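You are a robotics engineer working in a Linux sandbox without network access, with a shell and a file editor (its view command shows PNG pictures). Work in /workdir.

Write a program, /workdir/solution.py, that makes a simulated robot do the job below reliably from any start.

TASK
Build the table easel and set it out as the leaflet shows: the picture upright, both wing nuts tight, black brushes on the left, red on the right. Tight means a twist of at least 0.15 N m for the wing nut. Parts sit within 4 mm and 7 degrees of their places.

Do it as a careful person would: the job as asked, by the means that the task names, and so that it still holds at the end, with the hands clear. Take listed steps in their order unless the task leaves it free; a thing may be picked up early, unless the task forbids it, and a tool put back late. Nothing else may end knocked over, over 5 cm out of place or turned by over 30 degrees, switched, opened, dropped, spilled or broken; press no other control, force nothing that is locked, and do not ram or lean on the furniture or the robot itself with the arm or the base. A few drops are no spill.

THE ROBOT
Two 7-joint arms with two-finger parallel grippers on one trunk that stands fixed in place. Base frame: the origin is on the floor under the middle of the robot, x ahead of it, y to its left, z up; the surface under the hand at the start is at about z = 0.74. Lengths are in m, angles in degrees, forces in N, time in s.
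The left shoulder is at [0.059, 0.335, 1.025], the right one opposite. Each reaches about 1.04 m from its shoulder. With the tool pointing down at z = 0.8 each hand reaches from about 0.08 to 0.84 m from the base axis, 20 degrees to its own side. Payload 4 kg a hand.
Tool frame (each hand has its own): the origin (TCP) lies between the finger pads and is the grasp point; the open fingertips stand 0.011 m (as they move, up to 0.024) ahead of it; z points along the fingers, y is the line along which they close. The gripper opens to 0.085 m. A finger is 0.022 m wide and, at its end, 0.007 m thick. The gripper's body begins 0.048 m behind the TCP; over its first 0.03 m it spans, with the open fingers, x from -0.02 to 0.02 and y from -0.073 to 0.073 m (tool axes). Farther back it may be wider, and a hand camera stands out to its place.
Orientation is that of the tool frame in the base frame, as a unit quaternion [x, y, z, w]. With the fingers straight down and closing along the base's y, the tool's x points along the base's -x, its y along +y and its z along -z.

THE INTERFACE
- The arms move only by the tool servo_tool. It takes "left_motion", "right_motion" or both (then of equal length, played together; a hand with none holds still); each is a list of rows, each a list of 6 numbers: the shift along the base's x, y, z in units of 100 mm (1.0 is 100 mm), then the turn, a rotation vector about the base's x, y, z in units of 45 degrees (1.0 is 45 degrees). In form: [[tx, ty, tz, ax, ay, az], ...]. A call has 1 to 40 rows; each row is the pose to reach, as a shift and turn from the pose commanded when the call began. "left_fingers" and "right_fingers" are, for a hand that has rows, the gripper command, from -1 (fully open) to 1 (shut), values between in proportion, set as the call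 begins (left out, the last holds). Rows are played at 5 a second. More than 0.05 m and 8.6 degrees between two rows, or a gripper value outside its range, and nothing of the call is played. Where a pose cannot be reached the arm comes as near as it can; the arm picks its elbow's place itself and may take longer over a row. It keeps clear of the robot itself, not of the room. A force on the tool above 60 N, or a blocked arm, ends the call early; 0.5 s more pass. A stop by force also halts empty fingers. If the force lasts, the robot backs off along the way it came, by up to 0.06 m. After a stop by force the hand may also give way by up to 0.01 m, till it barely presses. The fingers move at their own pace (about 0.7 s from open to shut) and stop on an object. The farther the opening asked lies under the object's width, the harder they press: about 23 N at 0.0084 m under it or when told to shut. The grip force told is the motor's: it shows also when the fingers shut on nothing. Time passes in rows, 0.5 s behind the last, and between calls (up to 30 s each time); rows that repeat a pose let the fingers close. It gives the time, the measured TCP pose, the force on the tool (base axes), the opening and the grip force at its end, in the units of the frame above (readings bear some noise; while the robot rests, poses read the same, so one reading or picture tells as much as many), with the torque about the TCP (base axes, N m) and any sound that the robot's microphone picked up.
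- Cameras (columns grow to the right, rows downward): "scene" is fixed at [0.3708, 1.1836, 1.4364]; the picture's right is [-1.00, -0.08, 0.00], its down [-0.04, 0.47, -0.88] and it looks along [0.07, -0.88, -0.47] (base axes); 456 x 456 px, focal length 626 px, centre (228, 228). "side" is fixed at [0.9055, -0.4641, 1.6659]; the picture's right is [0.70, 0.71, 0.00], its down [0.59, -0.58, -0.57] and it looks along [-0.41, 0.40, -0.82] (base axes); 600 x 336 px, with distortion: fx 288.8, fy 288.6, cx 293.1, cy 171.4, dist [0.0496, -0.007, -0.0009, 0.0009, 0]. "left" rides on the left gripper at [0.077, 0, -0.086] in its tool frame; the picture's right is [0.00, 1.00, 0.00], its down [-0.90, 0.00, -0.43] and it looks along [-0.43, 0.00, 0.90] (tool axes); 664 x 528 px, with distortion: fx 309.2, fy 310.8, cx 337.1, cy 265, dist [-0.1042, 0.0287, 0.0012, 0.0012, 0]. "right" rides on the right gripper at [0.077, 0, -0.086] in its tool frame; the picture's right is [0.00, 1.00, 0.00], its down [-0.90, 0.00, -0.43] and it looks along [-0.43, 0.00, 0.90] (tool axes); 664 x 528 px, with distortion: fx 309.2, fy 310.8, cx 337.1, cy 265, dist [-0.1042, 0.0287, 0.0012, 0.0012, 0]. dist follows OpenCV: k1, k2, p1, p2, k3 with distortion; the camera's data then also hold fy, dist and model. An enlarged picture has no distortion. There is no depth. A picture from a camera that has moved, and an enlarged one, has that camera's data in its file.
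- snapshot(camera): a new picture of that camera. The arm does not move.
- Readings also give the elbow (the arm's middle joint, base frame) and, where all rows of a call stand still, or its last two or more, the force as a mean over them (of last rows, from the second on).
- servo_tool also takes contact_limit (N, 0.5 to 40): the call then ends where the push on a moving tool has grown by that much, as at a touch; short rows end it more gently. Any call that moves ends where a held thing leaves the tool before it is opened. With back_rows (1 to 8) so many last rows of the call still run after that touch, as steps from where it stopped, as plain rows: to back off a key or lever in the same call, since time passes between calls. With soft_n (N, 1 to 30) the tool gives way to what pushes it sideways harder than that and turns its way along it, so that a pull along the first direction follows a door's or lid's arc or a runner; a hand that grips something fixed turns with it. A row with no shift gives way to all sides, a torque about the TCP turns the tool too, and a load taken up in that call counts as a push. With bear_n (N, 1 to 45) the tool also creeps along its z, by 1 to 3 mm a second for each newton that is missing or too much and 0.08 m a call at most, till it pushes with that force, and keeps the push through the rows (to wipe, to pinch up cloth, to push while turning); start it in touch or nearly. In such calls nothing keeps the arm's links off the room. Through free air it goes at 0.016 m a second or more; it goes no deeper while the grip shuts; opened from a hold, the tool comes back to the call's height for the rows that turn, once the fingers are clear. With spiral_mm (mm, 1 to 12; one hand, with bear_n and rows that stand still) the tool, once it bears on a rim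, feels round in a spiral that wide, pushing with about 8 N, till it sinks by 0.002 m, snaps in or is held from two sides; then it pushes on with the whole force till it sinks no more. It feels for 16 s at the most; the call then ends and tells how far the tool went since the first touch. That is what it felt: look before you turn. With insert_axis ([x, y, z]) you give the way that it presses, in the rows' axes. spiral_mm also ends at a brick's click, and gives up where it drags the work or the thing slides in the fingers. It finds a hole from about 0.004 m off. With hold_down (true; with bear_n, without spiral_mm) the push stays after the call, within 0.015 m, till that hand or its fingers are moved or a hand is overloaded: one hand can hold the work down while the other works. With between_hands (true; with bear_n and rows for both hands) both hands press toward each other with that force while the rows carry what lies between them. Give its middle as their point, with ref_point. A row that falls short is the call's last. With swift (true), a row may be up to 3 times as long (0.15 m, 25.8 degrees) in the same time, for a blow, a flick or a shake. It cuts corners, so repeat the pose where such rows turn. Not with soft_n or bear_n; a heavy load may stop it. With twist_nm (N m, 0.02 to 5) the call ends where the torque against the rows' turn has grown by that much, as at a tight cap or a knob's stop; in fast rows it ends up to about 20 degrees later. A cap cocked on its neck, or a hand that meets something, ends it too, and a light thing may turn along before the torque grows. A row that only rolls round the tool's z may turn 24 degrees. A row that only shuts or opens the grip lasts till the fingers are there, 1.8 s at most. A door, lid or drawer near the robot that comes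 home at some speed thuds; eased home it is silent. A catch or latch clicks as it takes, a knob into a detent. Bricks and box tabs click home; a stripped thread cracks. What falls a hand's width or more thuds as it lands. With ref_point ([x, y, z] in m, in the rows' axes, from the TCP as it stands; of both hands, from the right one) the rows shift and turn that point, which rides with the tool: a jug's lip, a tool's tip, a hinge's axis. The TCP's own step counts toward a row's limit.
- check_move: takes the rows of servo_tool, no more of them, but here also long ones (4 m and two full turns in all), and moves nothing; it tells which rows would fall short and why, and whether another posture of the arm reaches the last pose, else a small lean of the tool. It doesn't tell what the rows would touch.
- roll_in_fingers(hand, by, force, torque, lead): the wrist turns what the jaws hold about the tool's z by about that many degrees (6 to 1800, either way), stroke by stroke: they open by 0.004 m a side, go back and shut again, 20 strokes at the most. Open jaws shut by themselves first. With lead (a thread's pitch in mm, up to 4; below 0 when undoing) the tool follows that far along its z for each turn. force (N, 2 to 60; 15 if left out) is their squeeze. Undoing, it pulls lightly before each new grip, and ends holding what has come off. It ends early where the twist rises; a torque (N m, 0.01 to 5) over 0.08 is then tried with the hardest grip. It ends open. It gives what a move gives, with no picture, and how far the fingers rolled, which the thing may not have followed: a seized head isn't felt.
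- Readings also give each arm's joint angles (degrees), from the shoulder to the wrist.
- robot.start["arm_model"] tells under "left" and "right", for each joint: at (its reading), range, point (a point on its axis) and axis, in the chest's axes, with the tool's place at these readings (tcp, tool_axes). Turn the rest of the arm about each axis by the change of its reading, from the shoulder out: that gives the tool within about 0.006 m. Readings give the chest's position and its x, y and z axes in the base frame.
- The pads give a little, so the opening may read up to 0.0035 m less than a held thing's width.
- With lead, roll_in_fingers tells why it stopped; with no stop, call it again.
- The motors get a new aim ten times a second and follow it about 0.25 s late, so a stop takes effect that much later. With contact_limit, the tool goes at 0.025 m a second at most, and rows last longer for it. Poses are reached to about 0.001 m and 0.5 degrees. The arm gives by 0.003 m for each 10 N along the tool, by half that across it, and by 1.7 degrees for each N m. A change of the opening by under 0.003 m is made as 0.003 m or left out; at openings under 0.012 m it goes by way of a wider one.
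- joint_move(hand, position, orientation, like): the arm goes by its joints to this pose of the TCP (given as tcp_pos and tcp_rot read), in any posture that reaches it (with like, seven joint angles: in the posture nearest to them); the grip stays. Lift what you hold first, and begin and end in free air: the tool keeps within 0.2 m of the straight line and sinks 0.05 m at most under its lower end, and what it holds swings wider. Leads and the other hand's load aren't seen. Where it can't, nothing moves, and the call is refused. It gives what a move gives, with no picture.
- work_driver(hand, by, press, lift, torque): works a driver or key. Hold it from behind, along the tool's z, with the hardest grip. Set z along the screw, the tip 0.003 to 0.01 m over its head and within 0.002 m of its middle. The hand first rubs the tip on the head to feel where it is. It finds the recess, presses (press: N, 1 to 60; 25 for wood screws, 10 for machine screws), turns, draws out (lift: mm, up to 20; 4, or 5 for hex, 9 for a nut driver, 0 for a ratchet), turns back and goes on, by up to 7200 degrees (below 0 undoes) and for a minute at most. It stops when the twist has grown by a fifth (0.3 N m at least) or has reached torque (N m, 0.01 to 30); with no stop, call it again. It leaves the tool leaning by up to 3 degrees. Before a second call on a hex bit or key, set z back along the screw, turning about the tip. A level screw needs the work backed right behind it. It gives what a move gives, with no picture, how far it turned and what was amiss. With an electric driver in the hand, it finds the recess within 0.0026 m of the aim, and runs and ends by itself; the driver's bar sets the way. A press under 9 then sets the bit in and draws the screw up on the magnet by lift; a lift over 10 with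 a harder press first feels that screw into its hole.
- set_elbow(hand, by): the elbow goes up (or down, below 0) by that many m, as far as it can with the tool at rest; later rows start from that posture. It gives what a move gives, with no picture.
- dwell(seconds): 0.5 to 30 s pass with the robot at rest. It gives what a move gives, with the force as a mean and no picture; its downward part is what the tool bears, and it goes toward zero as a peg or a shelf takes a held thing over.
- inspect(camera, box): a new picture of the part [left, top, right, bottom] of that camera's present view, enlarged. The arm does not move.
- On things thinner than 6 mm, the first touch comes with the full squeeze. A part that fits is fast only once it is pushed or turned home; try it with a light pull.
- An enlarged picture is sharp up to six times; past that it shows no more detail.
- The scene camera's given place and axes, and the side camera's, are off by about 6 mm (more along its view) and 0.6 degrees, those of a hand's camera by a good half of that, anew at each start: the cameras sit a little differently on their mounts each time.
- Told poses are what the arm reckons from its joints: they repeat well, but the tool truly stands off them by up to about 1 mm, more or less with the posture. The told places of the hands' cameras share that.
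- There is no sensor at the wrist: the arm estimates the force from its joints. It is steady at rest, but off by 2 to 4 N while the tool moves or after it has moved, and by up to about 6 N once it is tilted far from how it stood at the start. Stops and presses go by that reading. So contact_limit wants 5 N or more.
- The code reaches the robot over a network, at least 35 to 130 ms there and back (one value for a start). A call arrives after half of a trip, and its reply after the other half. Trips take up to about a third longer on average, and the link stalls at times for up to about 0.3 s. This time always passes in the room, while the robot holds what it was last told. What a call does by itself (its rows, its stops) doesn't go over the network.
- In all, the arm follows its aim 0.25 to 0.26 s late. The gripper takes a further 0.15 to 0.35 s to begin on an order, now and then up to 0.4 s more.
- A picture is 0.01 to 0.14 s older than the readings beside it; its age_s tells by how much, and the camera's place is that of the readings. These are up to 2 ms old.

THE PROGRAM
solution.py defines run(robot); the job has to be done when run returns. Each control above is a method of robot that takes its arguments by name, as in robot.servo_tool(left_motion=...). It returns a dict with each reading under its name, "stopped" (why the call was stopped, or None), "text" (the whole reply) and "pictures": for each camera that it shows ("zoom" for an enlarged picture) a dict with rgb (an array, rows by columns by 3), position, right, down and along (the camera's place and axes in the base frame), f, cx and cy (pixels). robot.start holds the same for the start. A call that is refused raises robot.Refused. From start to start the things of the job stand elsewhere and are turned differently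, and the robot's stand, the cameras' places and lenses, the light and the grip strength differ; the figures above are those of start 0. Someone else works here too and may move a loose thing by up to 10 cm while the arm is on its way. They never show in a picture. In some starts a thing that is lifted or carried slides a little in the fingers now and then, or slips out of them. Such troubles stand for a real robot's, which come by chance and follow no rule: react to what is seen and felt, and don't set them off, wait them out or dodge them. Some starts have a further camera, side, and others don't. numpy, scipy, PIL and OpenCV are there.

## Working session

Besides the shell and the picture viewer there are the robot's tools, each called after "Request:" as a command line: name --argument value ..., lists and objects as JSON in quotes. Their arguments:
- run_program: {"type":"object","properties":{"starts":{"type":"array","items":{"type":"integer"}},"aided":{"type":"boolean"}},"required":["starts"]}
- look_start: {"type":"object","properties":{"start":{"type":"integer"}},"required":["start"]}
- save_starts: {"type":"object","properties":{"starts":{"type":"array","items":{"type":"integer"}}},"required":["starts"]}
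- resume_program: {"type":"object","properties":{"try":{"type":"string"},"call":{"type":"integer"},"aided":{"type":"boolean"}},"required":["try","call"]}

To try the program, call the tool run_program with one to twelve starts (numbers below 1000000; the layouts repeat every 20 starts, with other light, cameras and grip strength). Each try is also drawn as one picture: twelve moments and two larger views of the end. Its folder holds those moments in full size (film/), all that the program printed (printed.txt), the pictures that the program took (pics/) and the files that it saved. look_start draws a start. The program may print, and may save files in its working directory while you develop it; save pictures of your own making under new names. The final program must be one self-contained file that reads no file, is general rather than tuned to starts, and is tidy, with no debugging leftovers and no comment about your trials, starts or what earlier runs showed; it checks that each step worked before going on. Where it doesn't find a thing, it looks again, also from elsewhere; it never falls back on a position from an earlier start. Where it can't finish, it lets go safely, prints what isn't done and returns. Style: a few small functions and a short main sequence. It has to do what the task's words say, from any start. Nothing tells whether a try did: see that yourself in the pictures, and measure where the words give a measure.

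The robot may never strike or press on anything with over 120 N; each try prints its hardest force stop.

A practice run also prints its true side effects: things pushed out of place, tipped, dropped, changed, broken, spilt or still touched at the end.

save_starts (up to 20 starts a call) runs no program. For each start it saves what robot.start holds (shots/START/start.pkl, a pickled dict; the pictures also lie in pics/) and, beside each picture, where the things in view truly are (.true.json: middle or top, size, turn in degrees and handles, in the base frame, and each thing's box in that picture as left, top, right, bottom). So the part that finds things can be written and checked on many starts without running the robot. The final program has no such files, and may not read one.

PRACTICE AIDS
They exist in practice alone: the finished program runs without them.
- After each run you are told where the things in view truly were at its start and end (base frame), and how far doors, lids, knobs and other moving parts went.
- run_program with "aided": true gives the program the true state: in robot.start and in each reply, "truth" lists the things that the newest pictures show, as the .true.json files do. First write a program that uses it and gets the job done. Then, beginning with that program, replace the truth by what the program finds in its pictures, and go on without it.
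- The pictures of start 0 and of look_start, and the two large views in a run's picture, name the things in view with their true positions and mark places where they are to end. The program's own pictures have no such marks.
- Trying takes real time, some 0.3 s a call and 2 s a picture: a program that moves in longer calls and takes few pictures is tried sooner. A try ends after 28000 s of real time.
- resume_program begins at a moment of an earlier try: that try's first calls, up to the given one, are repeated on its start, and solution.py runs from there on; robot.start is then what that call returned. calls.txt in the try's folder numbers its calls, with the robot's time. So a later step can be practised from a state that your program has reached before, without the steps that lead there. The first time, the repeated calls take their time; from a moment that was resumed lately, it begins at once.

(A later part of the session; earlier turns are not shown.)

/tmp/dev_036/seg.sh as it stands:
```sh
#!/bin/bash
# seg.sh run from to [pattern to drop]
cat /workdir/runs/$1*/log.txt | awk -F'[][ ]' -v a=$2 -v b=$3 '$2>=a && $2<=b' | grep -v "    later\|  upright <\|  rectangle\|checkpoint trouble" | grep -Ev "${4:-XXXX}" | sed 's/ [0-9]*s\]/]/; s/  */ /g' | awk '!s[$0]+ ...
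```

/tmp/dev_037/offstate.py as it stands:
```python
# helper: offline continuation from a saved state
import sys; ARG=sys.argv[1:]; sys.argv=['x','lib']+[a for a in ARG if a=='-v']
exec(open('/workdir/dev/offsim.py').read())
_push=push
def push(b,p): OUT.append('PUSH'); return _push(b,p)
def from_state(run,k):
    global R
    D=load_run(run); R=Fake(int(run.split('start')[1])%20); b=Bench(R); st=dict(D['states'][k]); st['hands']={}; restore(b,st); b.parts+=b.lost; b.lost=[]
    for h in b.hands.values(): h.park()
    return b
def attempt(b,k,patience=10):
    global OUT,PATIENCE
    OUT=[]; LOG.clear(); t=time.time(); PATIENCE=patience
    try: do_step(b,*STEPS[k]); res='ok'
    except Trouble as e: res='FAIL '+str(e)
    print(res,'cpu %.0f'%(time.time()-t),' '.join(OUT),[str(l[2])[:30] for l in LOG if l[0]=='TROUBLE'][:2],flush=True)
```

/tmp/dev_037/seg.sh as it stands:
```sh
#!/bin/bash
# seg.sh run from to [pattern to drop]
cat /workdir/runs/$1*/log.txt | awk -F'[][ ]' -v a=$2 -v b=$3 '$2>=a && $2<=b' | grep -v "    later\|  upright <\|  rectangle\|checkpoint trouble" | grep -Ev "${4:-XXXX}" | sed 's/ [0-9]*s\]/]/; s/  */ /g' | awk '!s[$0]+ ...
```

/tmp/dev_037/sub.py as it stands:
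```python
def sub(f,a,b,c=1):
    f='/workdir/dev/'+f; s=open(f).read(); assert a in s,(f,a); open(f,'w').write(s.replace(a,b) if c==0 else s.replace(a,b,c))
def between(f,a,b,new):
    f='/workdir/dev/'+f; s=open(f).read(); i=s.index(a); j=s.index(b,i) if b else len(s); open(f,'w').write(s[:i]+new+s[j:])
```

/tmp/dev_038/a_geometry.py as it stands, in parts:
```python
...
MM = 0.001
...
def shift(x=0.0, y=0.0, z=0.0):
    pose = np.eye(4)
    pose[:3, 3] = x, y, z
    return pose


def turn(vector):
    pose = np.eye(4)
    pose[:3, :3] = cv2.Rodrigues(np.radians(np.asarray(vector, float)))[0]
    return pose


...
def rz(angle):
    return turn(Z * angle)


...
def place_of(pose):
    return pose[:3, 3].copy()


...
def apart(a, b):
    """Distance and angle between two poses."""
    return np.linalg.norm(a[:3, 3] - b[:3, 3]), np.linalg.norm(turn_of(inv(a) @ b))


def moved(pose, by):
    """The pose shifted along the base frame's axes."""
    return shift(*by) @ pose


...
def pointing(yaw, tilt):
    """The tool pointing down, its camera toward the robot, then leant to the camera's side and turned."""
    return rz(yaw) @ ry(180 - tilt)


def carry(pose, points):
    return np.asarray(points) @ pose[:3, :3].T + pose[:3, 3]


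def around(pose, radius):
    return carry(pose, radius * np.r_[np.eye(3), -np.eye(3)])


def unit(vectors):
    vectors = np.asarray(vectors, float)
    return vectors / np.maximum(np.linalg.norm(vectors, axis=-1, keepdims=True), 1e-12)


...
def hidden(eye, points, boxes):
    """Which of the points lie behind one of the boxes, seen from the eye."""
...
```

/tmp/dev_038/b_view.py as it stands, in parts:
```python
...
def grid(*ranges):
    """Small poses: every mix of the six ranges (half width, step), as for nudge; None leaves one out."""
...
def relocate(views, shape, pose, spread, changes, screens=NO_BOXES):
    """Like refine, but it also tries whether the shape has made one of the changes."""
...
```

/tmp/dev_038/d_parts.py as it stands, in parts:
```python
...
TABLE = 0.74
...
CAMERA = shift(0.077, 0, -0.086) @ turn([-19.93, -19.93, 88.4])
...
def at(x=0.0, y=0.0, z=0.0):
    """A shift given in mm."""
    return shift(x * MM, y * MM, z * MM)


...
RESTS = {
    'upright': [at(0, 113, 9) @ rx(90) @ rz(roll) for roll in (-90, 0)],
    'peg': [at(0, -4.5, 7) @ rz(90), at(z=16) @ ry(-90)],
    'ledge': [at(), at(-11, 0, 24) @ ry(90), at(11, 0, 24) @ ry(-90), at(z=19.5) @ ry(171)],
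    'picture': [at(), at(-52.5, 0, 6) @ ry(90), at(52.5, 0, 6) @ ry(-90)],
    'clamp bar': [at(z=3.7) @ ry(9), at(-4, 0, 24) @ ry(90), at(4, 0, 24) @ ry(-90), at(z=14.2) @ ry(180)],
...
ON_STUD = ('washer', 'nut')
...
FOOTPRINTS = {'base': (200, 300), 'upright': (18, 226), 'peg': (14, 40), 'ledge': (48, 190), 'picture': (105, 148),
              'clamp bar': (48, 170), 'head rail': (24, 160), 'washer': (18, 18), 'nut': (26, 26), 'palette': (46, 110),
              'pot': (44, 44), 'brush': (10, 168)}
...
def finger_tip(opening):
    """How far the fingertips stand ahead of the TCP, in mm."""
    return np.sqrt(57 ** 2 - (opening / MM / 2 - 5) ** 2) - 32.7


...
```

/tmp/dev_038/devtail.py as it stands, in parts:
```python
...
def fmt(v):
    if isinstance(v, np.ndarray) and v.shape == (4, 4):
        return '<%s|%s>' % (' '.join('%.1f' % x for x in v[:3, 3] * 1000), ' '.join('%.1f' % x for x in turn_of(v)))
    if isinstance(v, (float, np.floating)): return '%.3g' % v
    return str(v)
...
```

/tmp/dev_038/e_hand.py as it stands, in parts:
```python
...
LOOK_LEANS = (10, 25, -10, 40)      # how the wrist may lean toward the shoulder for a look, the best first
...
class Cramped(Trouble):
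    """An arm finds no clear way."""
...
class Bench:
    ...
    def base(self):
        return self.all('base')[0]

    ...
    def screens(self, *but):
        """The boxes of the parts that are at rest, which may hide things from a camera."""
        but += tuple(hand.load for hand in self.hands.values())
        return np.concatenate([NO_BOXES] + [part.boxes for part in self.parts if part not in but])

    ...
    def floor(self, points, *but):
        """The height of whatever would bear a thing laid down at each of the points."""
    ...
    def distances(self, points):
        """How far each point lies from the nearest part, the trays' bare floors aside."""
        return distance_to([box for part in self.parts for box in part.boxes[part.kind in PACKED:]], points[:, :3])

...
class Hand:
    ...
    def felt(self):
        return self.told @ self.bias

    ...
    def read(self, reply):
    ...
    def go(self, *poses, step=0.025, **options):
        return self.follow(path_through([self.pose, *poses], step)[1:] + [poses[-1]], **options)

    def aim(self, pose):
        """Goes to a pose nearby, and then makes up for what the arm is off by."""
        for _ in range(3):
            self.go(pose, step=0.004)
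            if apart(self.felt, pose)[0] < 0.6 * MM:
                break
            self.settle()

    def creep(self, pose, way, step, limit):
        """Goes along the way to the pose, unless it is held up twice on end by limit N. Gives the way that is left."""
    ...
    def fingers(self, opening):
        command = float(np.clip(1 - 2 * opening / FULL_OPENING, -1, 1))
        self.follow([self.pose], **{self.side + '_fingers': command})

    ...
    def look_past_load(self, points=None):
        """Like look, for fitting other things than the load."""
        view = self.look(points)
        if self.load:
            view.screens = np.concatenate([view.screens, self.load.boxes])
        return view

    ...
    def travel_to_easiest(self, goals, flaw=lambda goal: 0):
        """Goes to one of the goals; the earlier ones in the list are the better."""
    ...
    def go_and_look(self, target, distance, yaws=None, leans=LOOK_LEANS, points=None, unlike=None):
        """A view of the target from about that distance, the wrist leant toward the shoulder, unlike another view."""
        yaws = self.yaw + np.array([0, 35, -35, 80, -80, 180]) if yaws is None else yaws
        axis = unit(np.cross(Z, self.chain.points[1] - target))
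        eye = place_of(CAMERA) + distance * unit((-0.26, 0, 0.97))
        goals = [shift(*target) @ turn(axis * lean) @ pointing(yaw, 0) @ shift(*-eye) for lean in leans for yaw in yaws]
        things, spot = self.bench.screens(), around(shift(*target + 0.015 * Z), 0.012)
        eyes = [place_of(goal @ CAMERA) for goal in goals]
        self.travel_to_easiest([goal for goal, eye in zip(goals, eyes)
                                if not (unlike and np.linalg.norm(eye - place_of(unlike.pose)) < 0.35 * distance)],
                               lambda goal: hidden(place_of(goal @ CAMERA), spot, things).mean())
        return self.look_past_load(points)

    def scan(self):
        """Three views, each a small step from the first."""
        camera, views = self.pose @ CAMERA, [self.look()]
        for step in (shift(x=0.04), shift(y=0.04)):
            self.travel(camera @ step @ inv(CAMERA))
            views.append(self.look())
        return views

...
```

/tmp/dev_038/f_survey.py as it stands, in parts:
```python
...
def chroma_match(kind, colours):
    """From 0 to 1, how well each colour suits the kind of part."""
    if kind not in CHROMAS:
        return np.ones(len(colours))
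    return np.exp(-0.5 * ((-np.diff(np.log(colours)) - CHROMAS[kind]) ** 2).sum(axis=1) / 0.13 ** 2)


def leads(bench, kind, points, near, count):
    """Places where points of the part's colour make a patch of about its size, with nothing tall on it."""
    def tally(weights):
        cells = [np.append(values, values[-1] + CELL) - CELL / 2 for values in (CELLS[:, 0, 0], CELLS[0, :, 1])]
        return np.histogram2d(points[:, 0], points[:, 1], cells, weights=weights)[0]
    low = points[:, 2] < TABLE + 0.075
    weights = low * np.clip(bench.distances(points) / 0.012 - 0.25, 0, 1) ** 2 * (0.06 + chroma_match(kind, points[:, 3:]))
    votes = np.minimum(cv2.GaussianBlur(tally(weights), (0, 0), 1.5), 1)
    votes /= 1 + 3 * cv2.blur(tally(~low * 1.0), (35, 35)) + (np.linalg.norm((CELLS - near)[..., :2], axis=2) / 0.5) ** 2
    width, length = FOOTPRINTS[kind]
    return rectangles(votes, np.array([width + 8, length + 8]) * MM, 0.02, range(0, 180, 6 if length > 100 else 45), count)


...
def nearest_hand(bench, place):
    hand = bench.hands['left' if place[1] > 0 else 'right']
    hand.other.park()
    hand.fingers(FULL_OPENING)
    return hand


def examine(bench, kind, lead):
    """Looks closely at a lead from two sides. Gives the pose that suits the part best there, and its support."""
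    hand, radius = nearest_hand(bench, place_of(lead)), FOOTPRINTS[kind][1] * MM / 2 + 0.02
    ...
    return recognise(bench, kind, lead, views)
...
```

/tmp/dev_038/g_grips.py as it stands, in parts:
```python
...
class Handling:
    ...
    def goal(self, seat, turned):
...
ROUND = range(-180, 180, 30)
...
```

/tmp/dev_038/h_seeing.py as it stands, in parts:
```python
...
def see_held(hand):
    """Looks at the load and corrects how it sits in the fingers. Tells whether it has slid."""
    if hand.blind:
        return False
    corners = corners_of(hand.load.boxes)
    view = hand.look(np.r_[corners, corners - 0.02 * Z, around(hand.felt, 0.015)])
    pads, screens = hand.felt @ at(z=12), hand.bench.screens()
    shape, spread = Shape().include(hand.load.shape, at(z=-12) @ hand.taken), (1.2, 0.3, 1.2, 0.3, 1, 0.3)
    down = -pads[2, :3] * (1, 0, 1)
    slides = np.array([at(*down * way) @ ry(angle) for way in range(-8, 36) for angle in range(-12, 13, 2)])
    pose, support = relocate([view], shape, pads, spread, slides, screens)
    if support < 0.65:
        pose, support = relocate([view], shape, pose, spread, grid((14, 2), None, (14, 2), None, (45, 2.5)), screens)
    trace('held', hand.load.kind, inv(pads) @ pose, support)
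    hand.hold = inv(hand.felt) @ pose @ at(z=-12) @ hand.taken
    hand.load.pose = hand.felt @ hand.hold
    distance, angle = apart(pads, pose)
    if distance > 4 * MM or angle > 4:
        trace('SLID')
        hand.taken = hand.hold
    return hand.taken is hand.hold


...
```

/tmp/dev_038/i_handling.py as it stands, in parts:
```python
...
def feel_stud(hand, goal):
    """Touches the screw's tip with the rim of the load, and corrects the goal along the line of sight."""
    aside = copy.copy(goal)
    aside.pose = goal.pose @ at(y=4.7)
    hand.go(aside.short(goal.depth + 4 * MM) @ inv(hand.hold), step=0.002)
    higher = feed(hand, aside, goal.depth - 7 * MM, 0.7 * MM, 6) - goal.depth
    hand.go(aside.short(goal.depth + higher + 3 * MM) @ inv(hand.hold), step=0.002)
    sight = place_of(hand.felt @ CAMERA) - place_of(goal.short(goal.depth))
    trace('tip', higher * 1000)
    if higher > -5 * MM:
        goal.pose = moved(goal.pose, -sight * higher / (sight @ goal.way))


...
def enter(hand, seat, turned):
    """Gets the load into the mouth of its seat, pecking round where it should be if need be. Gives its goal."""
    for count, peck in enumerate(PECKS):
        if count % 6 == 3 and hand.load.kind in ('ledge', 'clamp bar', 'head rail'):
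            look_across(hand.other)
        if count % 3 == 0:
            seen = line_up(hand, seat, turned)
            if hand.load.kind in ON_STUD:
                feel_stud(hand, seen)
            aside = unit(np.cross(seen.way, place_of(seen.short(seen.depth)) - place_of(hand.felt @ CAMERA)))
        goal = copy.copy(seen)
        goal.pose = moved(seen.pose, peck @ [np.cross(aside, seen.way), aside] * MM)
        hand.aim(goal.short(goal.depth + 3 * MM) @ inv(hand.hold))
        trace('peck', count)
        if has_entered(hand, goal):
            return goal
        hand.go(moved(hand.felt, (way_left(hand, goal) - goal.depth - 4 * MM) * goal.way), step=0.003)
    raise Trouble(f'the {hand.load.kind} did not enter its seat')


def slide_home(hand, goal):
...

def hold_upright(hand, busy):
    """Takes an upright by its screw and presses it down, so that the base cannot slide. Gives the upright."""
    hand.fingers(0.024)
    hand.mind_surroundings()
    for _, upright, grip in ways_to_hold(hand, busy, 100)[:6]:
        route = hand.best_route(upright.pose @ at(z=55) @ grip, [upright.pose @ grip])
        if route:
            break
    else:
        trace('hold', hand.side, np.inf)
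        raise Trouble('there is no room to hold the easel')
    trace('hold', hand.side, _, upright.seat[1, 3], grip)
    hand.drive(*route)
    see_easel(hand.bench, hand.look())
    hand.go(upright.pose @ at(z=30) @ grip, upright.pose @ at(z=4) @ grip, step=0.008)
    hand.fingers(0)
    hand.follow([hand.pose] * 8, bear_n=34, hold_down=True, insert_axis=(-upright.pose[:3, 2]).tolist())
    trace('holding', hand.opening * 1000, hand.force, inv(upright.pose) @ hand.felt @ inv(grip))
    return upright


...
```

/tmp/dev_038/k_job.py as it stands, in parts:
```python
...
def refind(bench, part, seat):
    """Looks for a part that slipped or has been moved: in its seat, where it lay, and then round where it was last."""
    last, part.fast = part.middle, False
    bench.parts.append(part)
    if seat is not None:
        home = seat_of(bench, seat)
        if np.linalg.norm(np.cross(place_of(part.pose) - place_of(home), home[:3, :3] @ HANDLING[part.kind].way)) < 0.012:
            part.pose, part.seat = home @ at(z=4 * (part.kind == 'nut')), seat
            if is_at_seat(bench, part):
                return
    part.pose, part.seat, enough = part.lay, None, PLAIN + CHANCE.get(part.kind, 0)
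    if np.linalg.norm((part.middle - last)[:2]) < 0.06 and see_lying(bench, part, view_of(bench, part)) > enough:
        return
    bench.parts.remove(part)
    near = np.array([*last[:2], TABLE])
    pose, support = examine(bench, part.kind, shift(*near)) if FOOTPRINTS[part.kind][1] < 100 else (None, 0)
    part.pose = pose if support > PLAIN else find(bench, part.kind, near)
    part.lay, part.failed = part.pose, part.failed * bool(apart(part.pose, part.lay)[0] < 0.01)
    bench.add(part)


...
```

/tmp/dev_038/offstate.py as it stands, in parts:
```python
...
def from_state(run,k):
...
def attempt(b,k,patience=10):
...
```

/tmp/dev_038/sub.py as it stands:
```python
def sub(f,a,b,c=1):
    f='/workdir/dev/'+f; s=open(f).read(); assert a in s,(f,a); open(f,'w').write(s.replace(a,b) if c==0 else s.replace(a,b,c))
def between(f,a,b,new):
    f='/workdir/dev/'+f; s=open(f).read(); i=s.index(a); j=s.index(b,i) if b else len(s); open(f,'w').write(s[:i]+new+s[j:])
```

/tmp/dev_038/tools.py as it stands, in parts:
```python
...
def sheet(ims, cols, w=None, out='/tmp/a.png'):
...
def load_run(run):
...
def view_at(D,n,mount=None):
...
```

```bash
cd /workdir; cat > /tmp/e1.py <<'E'
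exec(open('/workdir/dev/sub.py').read())
sub('h_seeing.py',"    if support < 0.65:\n        pose, support = relocate([view], shape, pose, spread, grid((14","    if support < (0.8 if hand.load.kind in ON_STUD else 0.65):\n        pose, support = relocate([view], shape, pose, spread, grid((14")
sub('i_handling.py','''    """Touches the screw's tip with the rim of the load, and corrects the goal along the line of sight."""
    aside = copy.copy(goal)
    aside.pose = goal.pose @ at(y=4.7)
''','''    """Touches the screw's tip with the load's rim, right by a finger, and corrects the goal along the line of sight."""
    aside = copy.copy(goal)
    aside.pose = moved(goal.pose, 3.8 * MM * hand.felt[:3, 1])
''')
sub('i_handling.py',"    if higher > -5 * MM:","    if higher > -3 * MM:")
sub('i_handling.py','''- goal.depth - 4 * MM) * goal.way), step=0.003)
    raise''','''- goal.depth - 4 * MM) * goal.way), step=0.003)
        if hand.load.kind in ON_STUD:
            see_held(hand)
    raise''')
sub('i_handling.py','''def hold_upright(hand, busy):''','''def tamp(bench, home):
    """Pushes a washer that may hang askew on its screw down to its seat, with the fingertips astride the screw."""
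    hand = nearest_hand(bench, place_of(home))
    hand.fingers(0.011)
    hand.travel_to_easiest([home @ at(z=50) @ pointing(yaw, tilt) @ at(-8 * np.sign(tilt), 0, -finger_tip(0.011))
                            for tilt in (0, -15, 15, -30) for yaw in ROUND])
    above = hand.pose
    hand.aim(moved(above, -0.028 * home[:3, 2]))
    hand.creep(moved(above, -0.047 * home[:3, 2]), -home[:3, 2], 2 * MM, 8)
    hand.go(above, step=0.008)


def hold_upright(hand, busy):''')
sub('k_job.py','''(part.kind == 'nut')), seat
            if is_at_seat''','''(part.kind == 'nut')), seat
            if part.kind == 'washer':
                tamp(bench, home)
            if is_at_seat''')
sub('k_job.py','''    near = np.array([*last[:2], TABLE])
    pose, support = examine(bench, part.kind, shift(*near)) if FOOTPRINTS[part.kind][1] < 100 else (None, 0)
''','''    near, support = np.array([*last[:2], TABLE]), 0
    if FOOTPRINTS[part.kind][1] < 100:
        with contextlib.suppress(Trouble):
            pose, support = examine(bench, part.kind, shift(*near))
''')
sub('e_hand.py','''        self.travel_to_easiest([goal for goal, eye in zip(goals, eyes)
                                if not (unlike and np.linalg.norm(eye - place_of(unlike.pose)) < 0.35 * distance)],
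                               lambda goal: hidden(place_of(goal @ CAMERA), spot, things).mean())
        return self.look_past_load(points)
''','''        goals = [goal for goal, eye in zip(goals, eyes)
                 if not (unlike and np.linalg.norm(eye - place_of(unlike.pose)) < min(0.35 * distance, 0.12))]
        try:
            self.travel_to_easiest(goals, lambda goal: hidden(place_of(goal @ CAMERA), spot, things).mean())
        except Cramped:
            if distance > 0.45:
                raise
            return self.go_and_look(target, distance + 0.06, yaws, leans, points, unlike)
        return self.look_past_load(points)
''')
sub('f_survey.py','''    low = points[:, 2] < TABLE + 0.075
    weights = low * np.clip(bench.distances(points) / 0.012 - 0.25, 0, 1) ** 2 * (0.06 + chroma_match(kind, points[:, 3:]))
''','''    low, gaps = points[:, 2] < TABLE + 0.075, bench.distances(points)
    weights = low * np.clip(gaps / 0.012 - 0.25, 0, 1) ** 2 * (0.06 + chroma_match(kind, points[:, 3:]))
''')
sub('f_survey.py',"tally(~low * 1.0)","tally(~low * (gaps > 0.015) * 1.0)")
E
python3 /tmp/e1.py; cat dev/fake.py; cat > /tmp/t1.py <<'E'
exec(open('/workdir/dev/offstate.py').read())
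b=from_state('038_start130',1103)
print(fmt(b.base.pose),[ (p.kind,fmt(p.pose)) for p in b.parts if p.kind=='nut'])
b.parts=[p for p in b.parts if not(p.kind=='nut' and p.seat is None)]
for loc in [(.11,0),(.14,0),(.17,0.0),(.2,0.03),(.24,0),(.13,.07),(.13,-.1),(.09,0.0),(0.0,0.0),(0.02,0.09)]:
    t=carry(b.base.pose,(*loc,0)); t[2]=b.floor(t[None])[0]
    h=nearest_hand(b,t); out=[]; v=None
    for k in range(2):
        try:
            h.go_and_look(t,.286,unlike=v); e=h.felt@CAMERA; v=types.SimpleNamespace(pose=e)
            out.append('d %.2f hid %.1f'%(np.linalg.norm(place_of(e)-t),hidden(place_of(e),around(shift(*t+.008*Z),.012),b.screens()).mean()))
        except Trouble as x: out.append(str(x))
    print(loc,t.round(2),out)
E
python3 /tmp/t1.py
```

```text
# offline stand-in for the robot: kinematics only
class Fake:
    class Refused(Exception): pass
    def __init__(self, n):
        self.start = pickle.load(open(f'/workdir/shots/{n}/start.pkl', 'rb')); self.now = {k: v for k, v in self.start.items() if k != 'pictures'}
        self.ch = {s: Chain(self.start, s) for s in SIDES}; self.q = {s: np.array(self.start[s + '_joint angles'], float) for s in SIDES}
        self.cmd = {s: self.ch[s].forward(self.q[s])[0][0] for s in SIDES}; self.t = 0; self.n = 0; self.bench = None; self.swing = 0; self.watch = None; self.width = {}
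        for s in SIDES: self.put(s); self.start.update(self.now)
    def put(self, s):
        T = self.ch[s].forward(self.q[s])[0][0]
        self.now.update({s + '_tcp_pos': place_of(T), s + '_tcp_rot': Rotation.from_matrix(T[:3, :3]).as_quat(), s + '_joint angles': self.q[s].copy()})
        if self.watch: self.watch(s, T)
    def reply(self, stop=None, **k): self.n += 1; return dict(self.now, stopped=stop, time=self.t, text='', **k)
    def servo_tool(self, **kw):
        for s in SIDES:
            rows = kw.get(s + '_motion')
            if rows is None: continue
            assert 1 <= len(rows) <= 40
            if s + '_fingers' in kw:
                o = (1 - kw[s + '_fingers']) / 2 * FULL_OPENING; self.now[s + '_opening'] = max(o, self.width.pop(s, 0)); self.t += .8
            c0 = last = self.cmd[s]
            for r in np.array(rows):
                T = shift(*place_of(c0) + r[:3] / 10) @ turn(r[3:] * 45) @ shift(*-place_of(c0)) @ c0
                d, a = apart(last, T); roll = abs(turn_of(inv(last) @ T)[2]) > .999 * a
                assert d < .0501 and a < (24.01 if roll else 8.61), (d, a)
                q, ok = self.ch[s].solve(T, self.q[s][None]); self.q[s] = q[0]; last = T; self.put(s); self.t += .2
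                if not ok[0] or (abs(q[0]) > (175, 126, 175, 145, 175, 117, 175)).any(): print('   !! short', s, q[0])
            self.cmd[s] = last
        self.t += .6
        return self.reply()
    def joint_move(self, hand, position, orientation, like):
        q0 = self.q[hand]; d = abs(np.array(like) - q0).max(); self.t += 1 + d / 17; self.swing += 1 + d / 17
        for q in np.linspace(q0, like, int(d / 4) + 2)[1:]: self.q[hand] = q; self.put(hand)
        self.cmd[hand] = self.ch[hand].forward(self.q[hand])[0][0]
        return self.reply()
    def pic(self, s):
        C = self.ch[s].forward(self.q[s])[0][0] @ CAMERA
        return dict(self.start['pictures'][s], rgb=np.zeros((528, 664, 3), np.uint8), position=place_of(C), right=C[:3, 0], down=C[:3, 1], along=C[:3, 2])
    def dwell(self, seconds): return self.reply()
    def snapshot(self, camera): return self.reply(pictures={camera: self.pic(camera)})
    def inspect(self, camera, box): return self.reply(pictures={'zoom': self.pic(camera)})
<530.8 26.9 739.3|0.2 0.1 1.4> [('nut', '<625.6 88.6 976.8|6.2 11.2 61.7>'), ('nut', '<738.4 40.0 958.4|11.5 3.1 77.0>')]
(0.11, 0) [0.64 0.03 0.74] ['d 0.29 hid 1.0', 'd 0.29 hid 1.0']
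(0.14, 0) [0.67 0.03 0.74] ['d 0.35 hid 0.7', 'd 0.35 hid 1.0']
(0.17, 0.0) [0.7  0.03 0.74] ['d 0.35 hid 1.0', 'd 0.41 hid 0.0']
(0.2, 0.03) [0.73 0.06 0.74] ['d 0.35 hid 0.0', 'd 0.35 hid 0.0']
(0.24, 0) [0.77 0.03 0.74] ['d 0.29 hid 0.0', 'd 0.35 hid 0.0']
(0.13, 0.07) [0.66 0.1  0.74] ['d 0.29 hid 0.0', 'd 0.29 hid 0.2']
(0.13, -0.1) [ 0.66 -0.07  0.74] ['d 0.29 hid 0.0', 'd 0.29 hid 0.0']
(0.09, 0.0) [0.62 0.03 0.76] ['d 0.29 hid 1.0', 'd 0.29 hid 1.0']
(0.0, 0.0) [0.53 0.03 0.76] ['d 0.29 hid 0.2', 'd 0.29 hid 0.2']
(0.02, 0.09) [0.55 0.12 0.76] ['d 0.29 hid 0.2', 'd 0.29 hid 0.2']
```

```bash
cd /workdir; cat > /tmp/e2.py <<'E'
exec(open('/workdir/dev/sub.py').read())
between('e_hand.py','    def go_and_look(','    def scan(self)','''    def lookouts(self, target, distance, yaws, leans, bearings):
        """Poses that look at the target from that distance. The wrist leans toward the shoulder, or at a bearing to it."""
        axis = unit(np.cross(Z, self.chain.points[1] - target))
        eye = place_of(CAMERA) + distance * unit((-0.26, 0, 0.97))
        return [shift(*target) @ turn(carry(rz(bearing), axis) * lean) @ pointing(yaw, 0) @ shift(*-eye)
                for bearing in bearings for lean in leans for yaw in yaws]

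    def go_and_look(self, target, distance, yaws=None, leans=LOOK_LEANS, points=None, unlike=None):
        """A view of the target from about that distance, unlike another view; if need be from aside or from farther off."""
        yaws = self.yaw + np.array([0, 35, -35, 80, -80, 180]) if yaws is None else yaws
        things, spot = self.bench.screens(), around(shift(*target + 0.015 * Z), 0.012)

        def covered(goal):
            return hidden(place_of(goal @ CAMERA), spot, things).mean()

        low = target[2] < TABLE + 0.028
        for farther, bearings, most in ((0, [0], 0.5 if low else 1), (0.04, [0, 45, -45, 85, -85], 0.5), (0.11, [0, 60, -60], 0.5),
                                        (0, [0], 1), (0.11, [0], 1)):
            goals = [goal for goal in self.lookouts(target, distance + farther, yaws, leans, bearings) if covered(goal) <= most
                     and not (unlike and apart(goal @ CAMERA, unlike.pose)[0] < 0.35 * distance)]
            with contextlib.suppress(Cramped):
                self.travel_to_easiest(goals, covered)
                return self.look_past_load(points)
        raise Cramped('there is no room for a look')

''')
E
python3 /tmp/e2.py; time python3 /tmp/t1.py
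```

```text
<530.8 26.9 739.3|0.2 0.1 1.4> [('nut', '<625.6 88.6 976.8|6.2 11.2 61.7>'), ('nut', '<738.4 40.0 958.4|11.5 3.1 77.0>')]
(0.11, 0) [0.64 0.03 0.74] ['d 0.33 hid 0.2', 'd 0.33 hid 0.2']
(0.14, 0) [0.67 0.03 0.74] ['d 0.33 hid 0.0', 'd 0.33 hid 0.0']
(0.17, 0.0) [0.7  0.03 0.74] ['d 0.33 hid 0.0', 'd 0.33 hid 0.0']
(0.2, 0.03) [0.73 0.06 0.74] ['d 0.33 hid 0.0', 'd 0.33 hid 0.0']
(0.24, 0) [0.77 0.03 0.74] ['d 0.29 hid 0.0', 'd 0.33 hid 0.0']
(0.13, 0.07) [0.66 0.1  0.74] ['d 0.29 hid 0.2', 'd 0.29 hid 0.0']
(0.13, -0.1) [ 0.66 -0.07  0.74] ['d 0.29 hid 0.0', 'd 0.29 hid 0.0']
(0.09, 0.0) [0.62 0.03 0.76] ['d 0.33 hid 0.2', 'd 0.33 hid 0.2']
(0.0, 0.0) [0.53 0.03 0.76] ['d 0.29 hid 0.2', 'd 0.29 hid 0.2']
(0.02, 0.09) [0.55 0.12 0.76] ['d 0.29 hid 0.2', 'd 0.29 hid 0.2']
real	0m12.167s
user	0m12.137s
sys	0m0.076s
```

```bash
cd /workdir; cat > /tmp/t2.py <<'E'
exec(open('/workdir/dev/offstate.py').read())
rng=np.random.default_rng(int(ARG[0]))
for loc in [(.115,0),(.14,0.03),(.18,0.0),(.2,0.03),(.24,0),(.13,-.1)][int(ARG[0])::2]:
    b=from_state('038_start130',1103)
    p=[p for p in b.parts if p.kind=='nut' and p.seat is None][0]
    t=carry(b.base.pose,(*loc,0)); t[2]=TABLE
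    p.pose=p.lay=shift(*t)@rz(rng.uniform(0,360))@RESTS['nut'][rng.integers(1,4)]; p.failed=[]
    for h in b.hands.values(): h.load=None
    print(loc,fmt(p.pose),end=' '); attempt(b,11)
E
(python3 /tmp/t2.py 0 & python3 /tmp/t2.py 1; wait) 2>&1 | cut -c1-250
```

```text
(0.115, 0) <650.3 35.0 751.4|128.8 59.1 -68.5> FAIL the nut is not where it was cpu 114 PUSH PUSH PUSH PUSH PUSH ['the nut is not where it was', 'the nut is not where it was']
(0.18, 0.0) <702.1 29.0 747.0|-11.6 89.5 11.6> ok cpu 21 nut l10.4 nut l2.6 fork r16 []
(0.14, 0.03) <679.0 61.0 747.0|-117.9 -24.3 119.4> ok cpu 212 nut l22.7 nut l5.6 nut l2.9 fork r16 ['there is no clear way for the ']
(0.2, 0.03) <724.5 54.7 747.0|-52.8 74.1 25.8> ok cpu 19 nut l11.7 nut l4.4 fork r16 []
(0.24, 0) <761.8 31.9 747.0|-4.7 89.9 4.7> ok cpu 144 nut l14.4 nut l5.9 nut l2.2 fork r16 []
(0.13, -0.1) <654.7 -67.0 747.0|14.5 89.1 -14.5> ok cpu 141 nut r22.0 nut r5.6 nut l2.7 fork r16 []
```

```bash
cd /workdir; cat dev/devtail.py | head -90; W=150 bash dev/seg.sh 038_start121 340 420 | head -40; ls runs/038_start121 runs/038_start121/film
```

```text
import pickle, time, re, sys
np.set_printoptions(precision=2, suppress=True, linewidth=200)
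def fmt(v):
    if isinstance(v, np.ndarray) and v.shape == (4, 4):
        return '<%s|%s>' % (' '.join('%.1f' % x for x in v[:3, 3] * 1000), ' '.join('%.1f' % x for x in turn_of(v)))
    if isinstance(v, (float, np.floating)): return '%.3g' % v
    return str(v)
class Spy:
    def __init__(self, robot):
        self.r = robot; self.n = 0; self.t = robot.start.get('time', 0); self.views = []
        self.start = robot.start; self.Refused = robot.Refused; self.last = robot.start
    def odd(self, name, text):
        text = text.replace('the force on the tool changed by as much as was asked', 'TOUCH').replace("; the commanded pose now lies on the row's line, as far along as the tool got", '')
        trace('  *', name, text[:400])
    def __getattr__(self, name):
        def call(**kw):
            r = getattr(self.r, name)(**kw); self.n += 1; self.t = r.get('time', self.t)
            if 'time' in r: self.last = r
            if self.n > 2700 or time.time() - T0 > 9000: raise RuntimeError('dev guard')
            odd = [l for l in r.get('text', '').split('\n') if l.strip() and not re.match(r'(time|left_|right_|chest|head pan|picture|Picture|\w+ joints allow)', l.strip())]
            if odd and name not in ('snapshot', 'inspect'): self.odd(name, ' / '.join(odd))
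            return r
        return call
SPY = None
T0 = time.time()
LOGF = []
STIFF = []
def trace(*a):
    LOGF.append('[%d %.0fs] ' % (SPY.n if SPY else 0, SPY.t if SPY else 0) + ' '.join(fmt(v) for v in a))
    if not SPY: print(LOGF[-1])
SLIM = {}
def slim(a):
    if a.ndim not in SLIM or abs(len(SLIM[a.ndim]) - len(a)) > 0.05 * len(a): SLIM[a.ndim] = np.float16(a) if a.ndim == 1 else np.float32(a)
    return SLIM[a.ndim]
def state_of(bench, full=False):
    return dict(lost=[{k: v for k, v in vars(p).items() if k != 'shape'} for p in bench.lost], parts=[{k: v for k, v in vars(p).items() if k != 'shape'} for p in bench.parts], clutter=bench.clutter, strays=slim(bench.strays) if full else None, gaps=slim(bench.gaps) if full else None,
                hands={s: dict(mount=h.mount.copy(), bias=h.bias, pose=h.pose, hold=h.hold, taken=h.taken, width=h.width, opening=h.opening, joints=h.joints,
                               load=bench.parts.index(h.load) if h.load else None) for s, h in bench.hands.items()})
def restore(bench, st):
    bench.parts = []
    for d in st['parts']:
        p = Part(d['kind'], d['pose']); vars(p).update(d); bench.parts.append(p); p.pose = p.pose.copy(); p.pose[:3, :3] = Rotation.from_matrix(p.pose[:3, :3]).as_matrix()
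    bench.clutter = st['clutter']; bench.lost = []
    for d in st.get('lost', []):
        p = Part(d['kind'], d['pose']); vars(p).update(d); bench.lost.append(p)
    for p, d in zip(bench.parts, st['parts']):
        if 'fast' not in d: p.fast = p.seat is not None
    if st.get('strays') is not None: bench.strays = st['strays'].astype(float); bench.gaps = st['gaps'] if 'gaps' in st else bench.distances(bench.strays)
    for s, d in st['hands'].items():
        h = bench.hands[s]; h.mount[:] = d['mount']; h.bias, h.pose, h.hold = d['bias'], d['pose'], d['hold']
        h.taken = d.get('taken'); h.width = d.get('width', 0)
        h.load = bench.parts[d['load']] if d['load'] is not None else None
STATES = {}
LOOKS = []
_look = Hand.look
def look(self, *a, **k):
    v = _look(self, *a, **k)
    LOOKS.append(dict(n=SPY.n, side=self.side, screens=v.screens, state=state_of(self.bench)))
    return v
Hand.look = look
def checkpoint(bench, name):
    STATES[SPY.n] = state_of(bench, True); trace('=== checkpoint', name)
def dev_run(robot, body, resume=None):
    global SPY
    SPY = Spy(robot)
    if resume:
        old = pickle.load(open('/workdir/runs/%s/dev.pkl' % resume[0], 'rb'))
        SPY.start = {**old['start'], **{k: v for k, v in robot.start.items() if k != 'pictures'}}
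        SPY.start['pictures'] = old['start']['pictures']; SPY.start['arm_model'] = old['start']['arm_model']; SPY.n = resume[1]
        STATES.update({k: v for k, v in old['states'].items() if k <= resume[1]})
    t0 = time.time()
    try:
        bench = Bench(SPY)
        if resume: restore(bench, old['states'][resume[-1]]); STATES[resume[1]] = old['states'][resume[-1]]
        body(bench)
    except Exception:
        import traceback; e = traceback.format_exc(); trace('EXC', ' < '.join(re.findall(r'line (\d+, in \w+)', e)[::-1][:6]), e.strip().split('\n')[-1]); print(LOGF[-1][-300:])
    trace('real', time.time() - t0, 'cpu', time.process_time()); print(LOGF[-1])
    open('log.txt', 'w').write('\n'.join(LOGF) + '\n')
    pickle.dump(dict(start=SPY.start, states=STATES, looks=LOOKS, stiff=STIFF), open('dev.pkl', 'wb'))
[340] held ledge <-0.8 0.1 0.2|-0.2 0.1 -0.3> 0.895
[341] creep 0.0607 None [-0.5 3. 0.4]
[341] feed 92.2 <-0.1 0.5 92.5|-0.2 0.1 0.0>
[342] held ledge <-0.8 0.1 0.3|-0.2 0.1 -0.3> 0.954
[343] creep -0.584 None [-2.4 3.9 -0.6]
[343] feed 46.5 <-0.1 -0.2 46.3|0.1 0.1 0.1>
[344] held ledge <-0.8 0.1 0.3|-0.2 0.1 -0.2> 0.9
[345] creep 0.415 None [-1.3 4. -0.4]
[345] feed 4.41 <0.4 -0.4 4.3|0.1 0.1 0.1>
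[346] held ledge <-0.8 0.1 0.2|-0.1 0.4 -0.1> 0.88
[347] * servo_tool stopped in row 10 (left hand): TOUCH
[347] creep 3.81 stop [-1.7 3.3 1.9]
[348] * servo_tool stopped in row 7 (left hand): TOUCH
[348] creep 3.63 stop [-1.3 2.7 2.3]
[349] * servo_tool stopped in row 6 (left hand): TOUCH
[349] creep 3.5 stop [0.3 2.5 2.3]
[349] feed 0.501 <-0.1 -0.0 0.2|0.2 0.3 0.1>
[352] group base 6 inf <0.5 0.0 -0.1|0.0 0.2 0.0> 0.586
[352] group base 6 inf <-0.1 0.0 -0.0|0.0 0.0 -0.0> 0.582
[352] seated ledge <-0.1 -0.3 0.1|-0.3 1.6 -0.5> 0.888
[352] === checkpoint done ledge
[352] plan picture 0.488 2 left <0.0 -10.0 109.3|127.3 127.3 -0.0> <-0.1 0.0 0.9|0.0 -9.0 0.0>
[355] group picture 1 inf <0.3 -0.9 0.1|0.0 0.0 0.0> 1
[358] creep -0.572 None [-0.2 1. 2.2]
[359] gripped 12.1 12 [-0.5 0.8 3.5]
[361] held picture <0.1 0.0 -0.1|0.0 -0.1 0.0> 0.882
[362] * servo_tool stopped in row 5 (left hand): the held thing left the tool; the commanded pose is now the measured one
[363] TROUBLE picture the picture is not where it was
[366] group picture 1 inf <1.4 0.1 -0.2|-0.0 0.1 0.1> 0.611
[379] recognise picture <533.7 350.8 781.9|-3.6 90.5 2.8> [0.97 0.98] [1. 1.] 1.93
[379] recognise picture <533.8 350.8 781.7|-3.6 90.4 2.8> [0.97 0.98] [1. 1.] 1.82
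[379] plan picture inf 0
[379] plan push 13.3 left 0.043 <579.5 447.3 796.4|-131.7 122.7 0.0> <554.3 264.4 781.9|-20.2 88.9 19.2>
[382] creep 0.281 None [-0.2 0.9 0. ]
[385] TROUBLE picture the picture is not where it was
[388] group picture 1 inf <2.9 3.2 -0.5|0.2 0.1 0.1> 1
[388] plan picture inf 0
[388] plan push 12.9 left 0.043 <643.3 209.4 799.0|138.3 -87.8 30.7> <547.9 286.9 781.3|-27.1 87.6 26.5>
[391] creep 0.213 None [-1.7 0.6 2.8]
[394] TROUBLE picture the picture is not where it was
runs/038_start121:
calls.txt
dev.pkl
film
film.png
log.txt
pics
printed.txt
solution.py

runs/038_start121/film:
00_0s.png
01_46s.png
02_87s.png
03_135s.png
04_197s.png
05_286s.png
06_356s.png
07_498s.png
08_685s.png
09_849s.png
10_996s.png
11_1154s.png
```

```bash
cd /workdir; python3 - <<'E'
exec(open('/workdir/dev/tools.py').read())
D=load_run('038_start121'); ns=[l['n'] for l in D['looks'] if 350<l['n']<390]; print(ns)
ims=[]
for n in [355,361,366,376,379,388]:
    if n in ns:
        v=view_at(D,n); ims.append(np.ascontiguousarray(v.rgb[:,:,::-1]))
ims.append(cv2.imread('/workdir/runs/038_start121/film/08_685s.png'))
sheet(ims,3,520)
E
ls runs/038_start127/ runs/038_start127/film
```

```text
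[352, 355, 361, 366, 369, 370, 372, 374, 377, 379, 388]
runs/038_start127/:
calls.txt
dev.pkl
film
film.png
log.txt
pics
printed.txt
solution.py

runs/038_start127/film:
00_0s.png
01_57s.png
02_115s.png
03_242s.png
04_381s.png
05_583s.png
06_797s.png
07_993s.png
08_1224s.png
09_1699s.png
10_2092s.png
11_2453s.png
```

View /tmp/a.png

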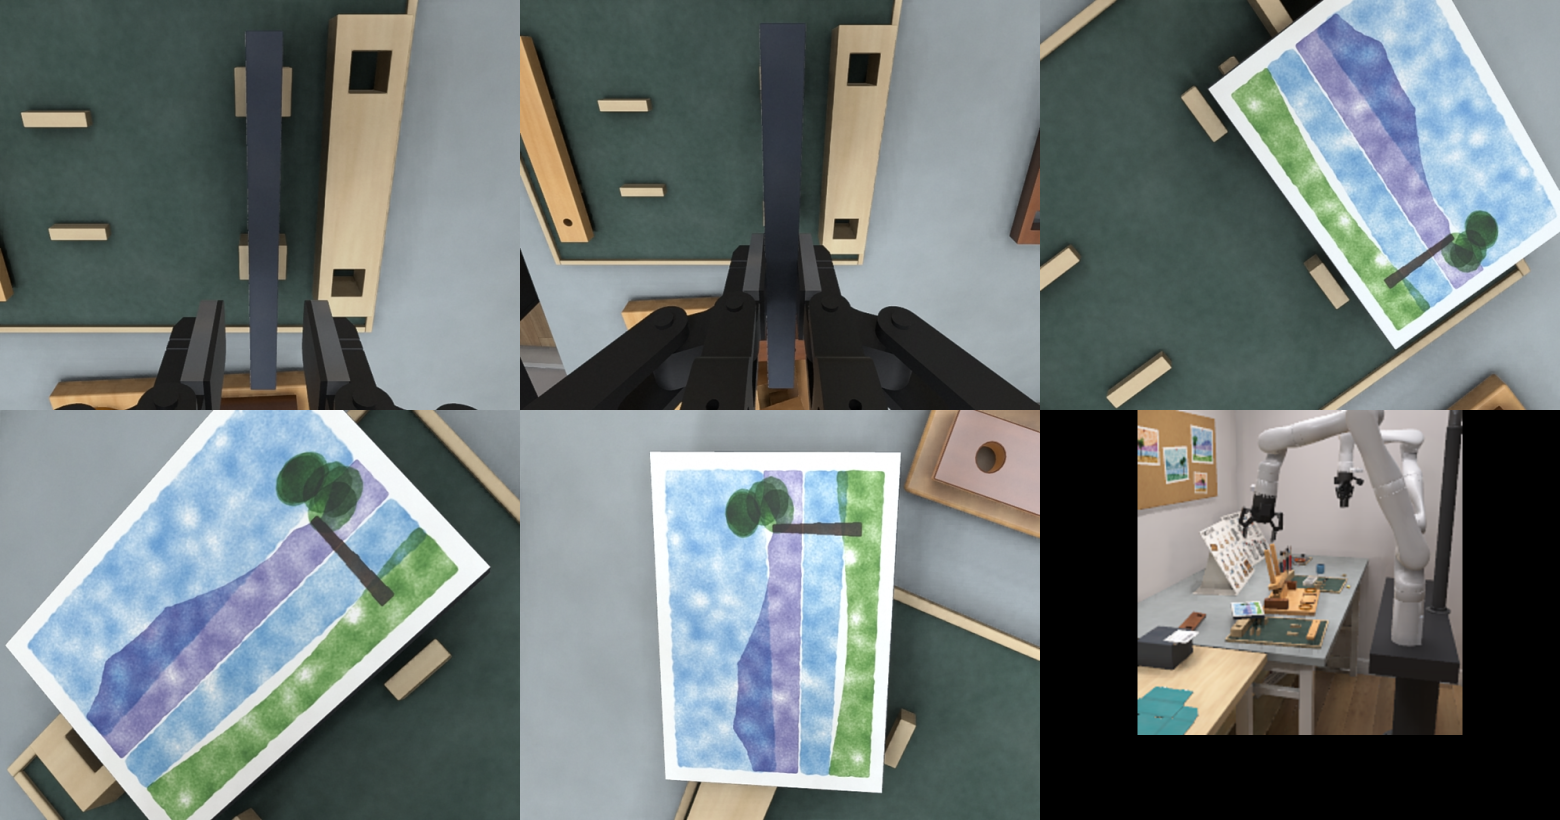

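```bash
cd /workdir; python3 - <<'E'
import glob,re
n=0;seen=set()
for f in sorted(glob.glob('runs/0[23][0-9]_*/log.txt')):
    L=open(f).read().split('\n'); 
    if not L[0].startswith('[') or int(L[0][1:].split()[0])>100: continue
    n+=1; tg=None;kind=None;w=None
    for i,l in enumerate(L):
        m=re.match(r'\[(\d+) (\d+)s\] plan ([a-z ]+?) [\di]',l)
        if m: kind=m.group(3)
        m=re.match(r'\[(\d+) (\d+)s\] gripped (\S+) (\S+)',l)
        if m: tg=int(m.group(2)); cg=int(m.group(1)); w=m.group(4)
        m=re.match(r'\[(\d+) (\d+)s\].*left the tool',l)
        if m and tg and not (kind=='nut' and float(w)>15): print(f.split('/')[1],kind,w,'dt',int(m.group(2))-tg,'calls',int(m.group(1))-cg,'at',m.group(1),'END' ,'done' if any('ALL DONE' in x for x in L) else 'no')
print(n)
E
```

```text
021_start5 brush 10.4 dt 1 calls 1 at 261 END no
021_start9 brush 10.4 dt 4 calls 2 at 298 END no
021_start9 brush 10.4 dt 4 calls 2 at 298 END no
023_start5 ledge 48 dt 1 calls 1 at 207 END no
029_start20 ledge 48 dt 2 calls 1 at 238 END no
029_start20 nut 14 dt 23 calls 12 at 495 END no
029_start29 nut 14 dt 222 calls 121 at 974 END no
032_start42 peg 14 dt 67 calls 55 at 286 END no
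032_start42 nut 14 dt 44 calls 26 at 823 END no
032_start49 nut 14 dt 284 calls 197 at 720 END done
032_start49 nut 14 dt 277 calls 197 at 1449 END done
032_start54 nut 14 dt 262 calls 187 at 960 END done
032_start54 nut 14 dt 332 calls 254 at 1027 END done
032_start54 nut 14 dt 266 calls 181 at 1263 END done
032_start55 nut 14 dt 5 calls 3 at 536 END no
035_start62 head rail 24 dt 4 calls 3 at 449 END no
035_start66 clamp bar 48 dt 2 calls 1 at 445 END no
035_start68 nut 14 dt 258 calls 181 at 978 END no
035_start72 nut 14.3 dt 270 calls 193 at 806 END done
035_start72 nut 14 dt 263 calls 189 at 1076 END done
035_start72 brush 10.4 dt 7 calls 3 at 1239 END done
035_start72 brush 10.4 dt 17 calls 12 at 1309 END done
035_start73 nut 14 dt 268 calls 194 at 847 END done
035_start73 pot 44 dt 2 calls 1 at 1138 END done
035_start73 pot 44 dt 2 calls 1 at 1177 END done
035_start75 nut 14 dt 267 calls 187 at 1074 END no
035_start76 upright 18 dt 6 calls 4 at 140 END no
035_start76 upright 18 dt 6 calls 3 at 351 END no
035_start76 ledge 48 dt 1 calls 1 at 886 END no
035_start78 nut 14 dt 257 calls 180 at 828 END done
035_start78 nut 14 dt 258 calls 181 at 829 END done
035_start78 nut 14 dt 277 calls 198 at 846 END done
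035_start78 nut 14 dt 284 calls 204 at 852 END done
035_start78 nut 14 dt 279 calls 203 at 1102 END done
035_start78 nut 14 dt 280 calls 204 at 1103 END done
036_start80 nut 14 dt 268 calls 180 at 1021 END no
036_start82 nut 14 dt 629 calls 411 at 1017 END no
036_start82 nut 14 dt 650 calls 430 at 1036 END no
036_start82 nut 14 dt 657 calls 435 at 1041 END no
036_start82 nut 14 dt 847 calls 555 at 1161 END no
036_start82 nut 14 dt 901 calls 594 at 1200 END no
036_start82 nut 14 dt 916 calls 601 at 1207 END no
036_start82 nut 14 dt 988 calls 650 at 1256 END no
036_start82 nut 14 dt 998 calls 658 at 1264 END no
036_start82 nut 14 dt 1102 calls 725 at 1331 END no
036_start82 nut 14 dt 1156 calls 764 at 1370 END no
036_start84 nut 14 dt 260 calls 173 at 762 END done
036_start85 nut 14 dt 263 calls 178 at 918 END done
036_start89 head rail 24 dt 1 calls 1 at 433 END no
036_start90 nut 14 dt 277 calls 194 at 763 END done
036_start90 nut 14 dt 284 calls 199 at 768 END done
036_start90 nut 14 dt 286 calls 200 at 769 END done
036_start90 pot 44 dt 2 calls 1 at 1049 END done
036_start97 nut 14 dt 2 calls 1 at 559 END no
036_start97 nut 14 dt 333 calls 218 at 786 END no
036_start97 nut 14 dt 445 calls 287 at 855 END no
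037_start103 nut 14 dt 239 calls 173 at 1025 END done
037_start106 nut 14 dt 263 calls 187 at 781 END done
037_start111 nut 14 dt 298 calls 188 at 1195 END done
037_start112 nut 14 dt 253 calls 185 at 895 END done
037_start112 nut 14 dt 284 calls 192 at 1132 END done
037_start117 peg 14 dt 37 calls 30 at 276 END done
038_start108 clamp bar 48 dt 4 calls 3 at 379 END done
038_start108 nut 14 dt 265 calls 193 at 991 END done
038_start108 pot 44 dt 2 calls 1 at 1047 END done
038_start121 picture 12 dt 4 calls 3 at 362 END no
038_start124 nut 14 dt 271 calls 179 at 847 END done
038_start127 nut 14 dt 202 calls 138 at 743 END done
038_start127 nut 14 dt 265 calls 183 at 1101 END done
038_start128 nut 14 dt 269 calls 183 at 797 END done
038_start128 nut 14 dt 279 calls 186 at 1057 END done
038_start130 nut 14 dt 8 calls 5 at 1102 END no
038_start133 nut 14 dt 254 calls 181 at 1360 END done
038_start138 washer 18 dt 6 calls 4 at 541 END done
038_start139 palette 46 dt 5 calls 3 at 1074 END done
94
```

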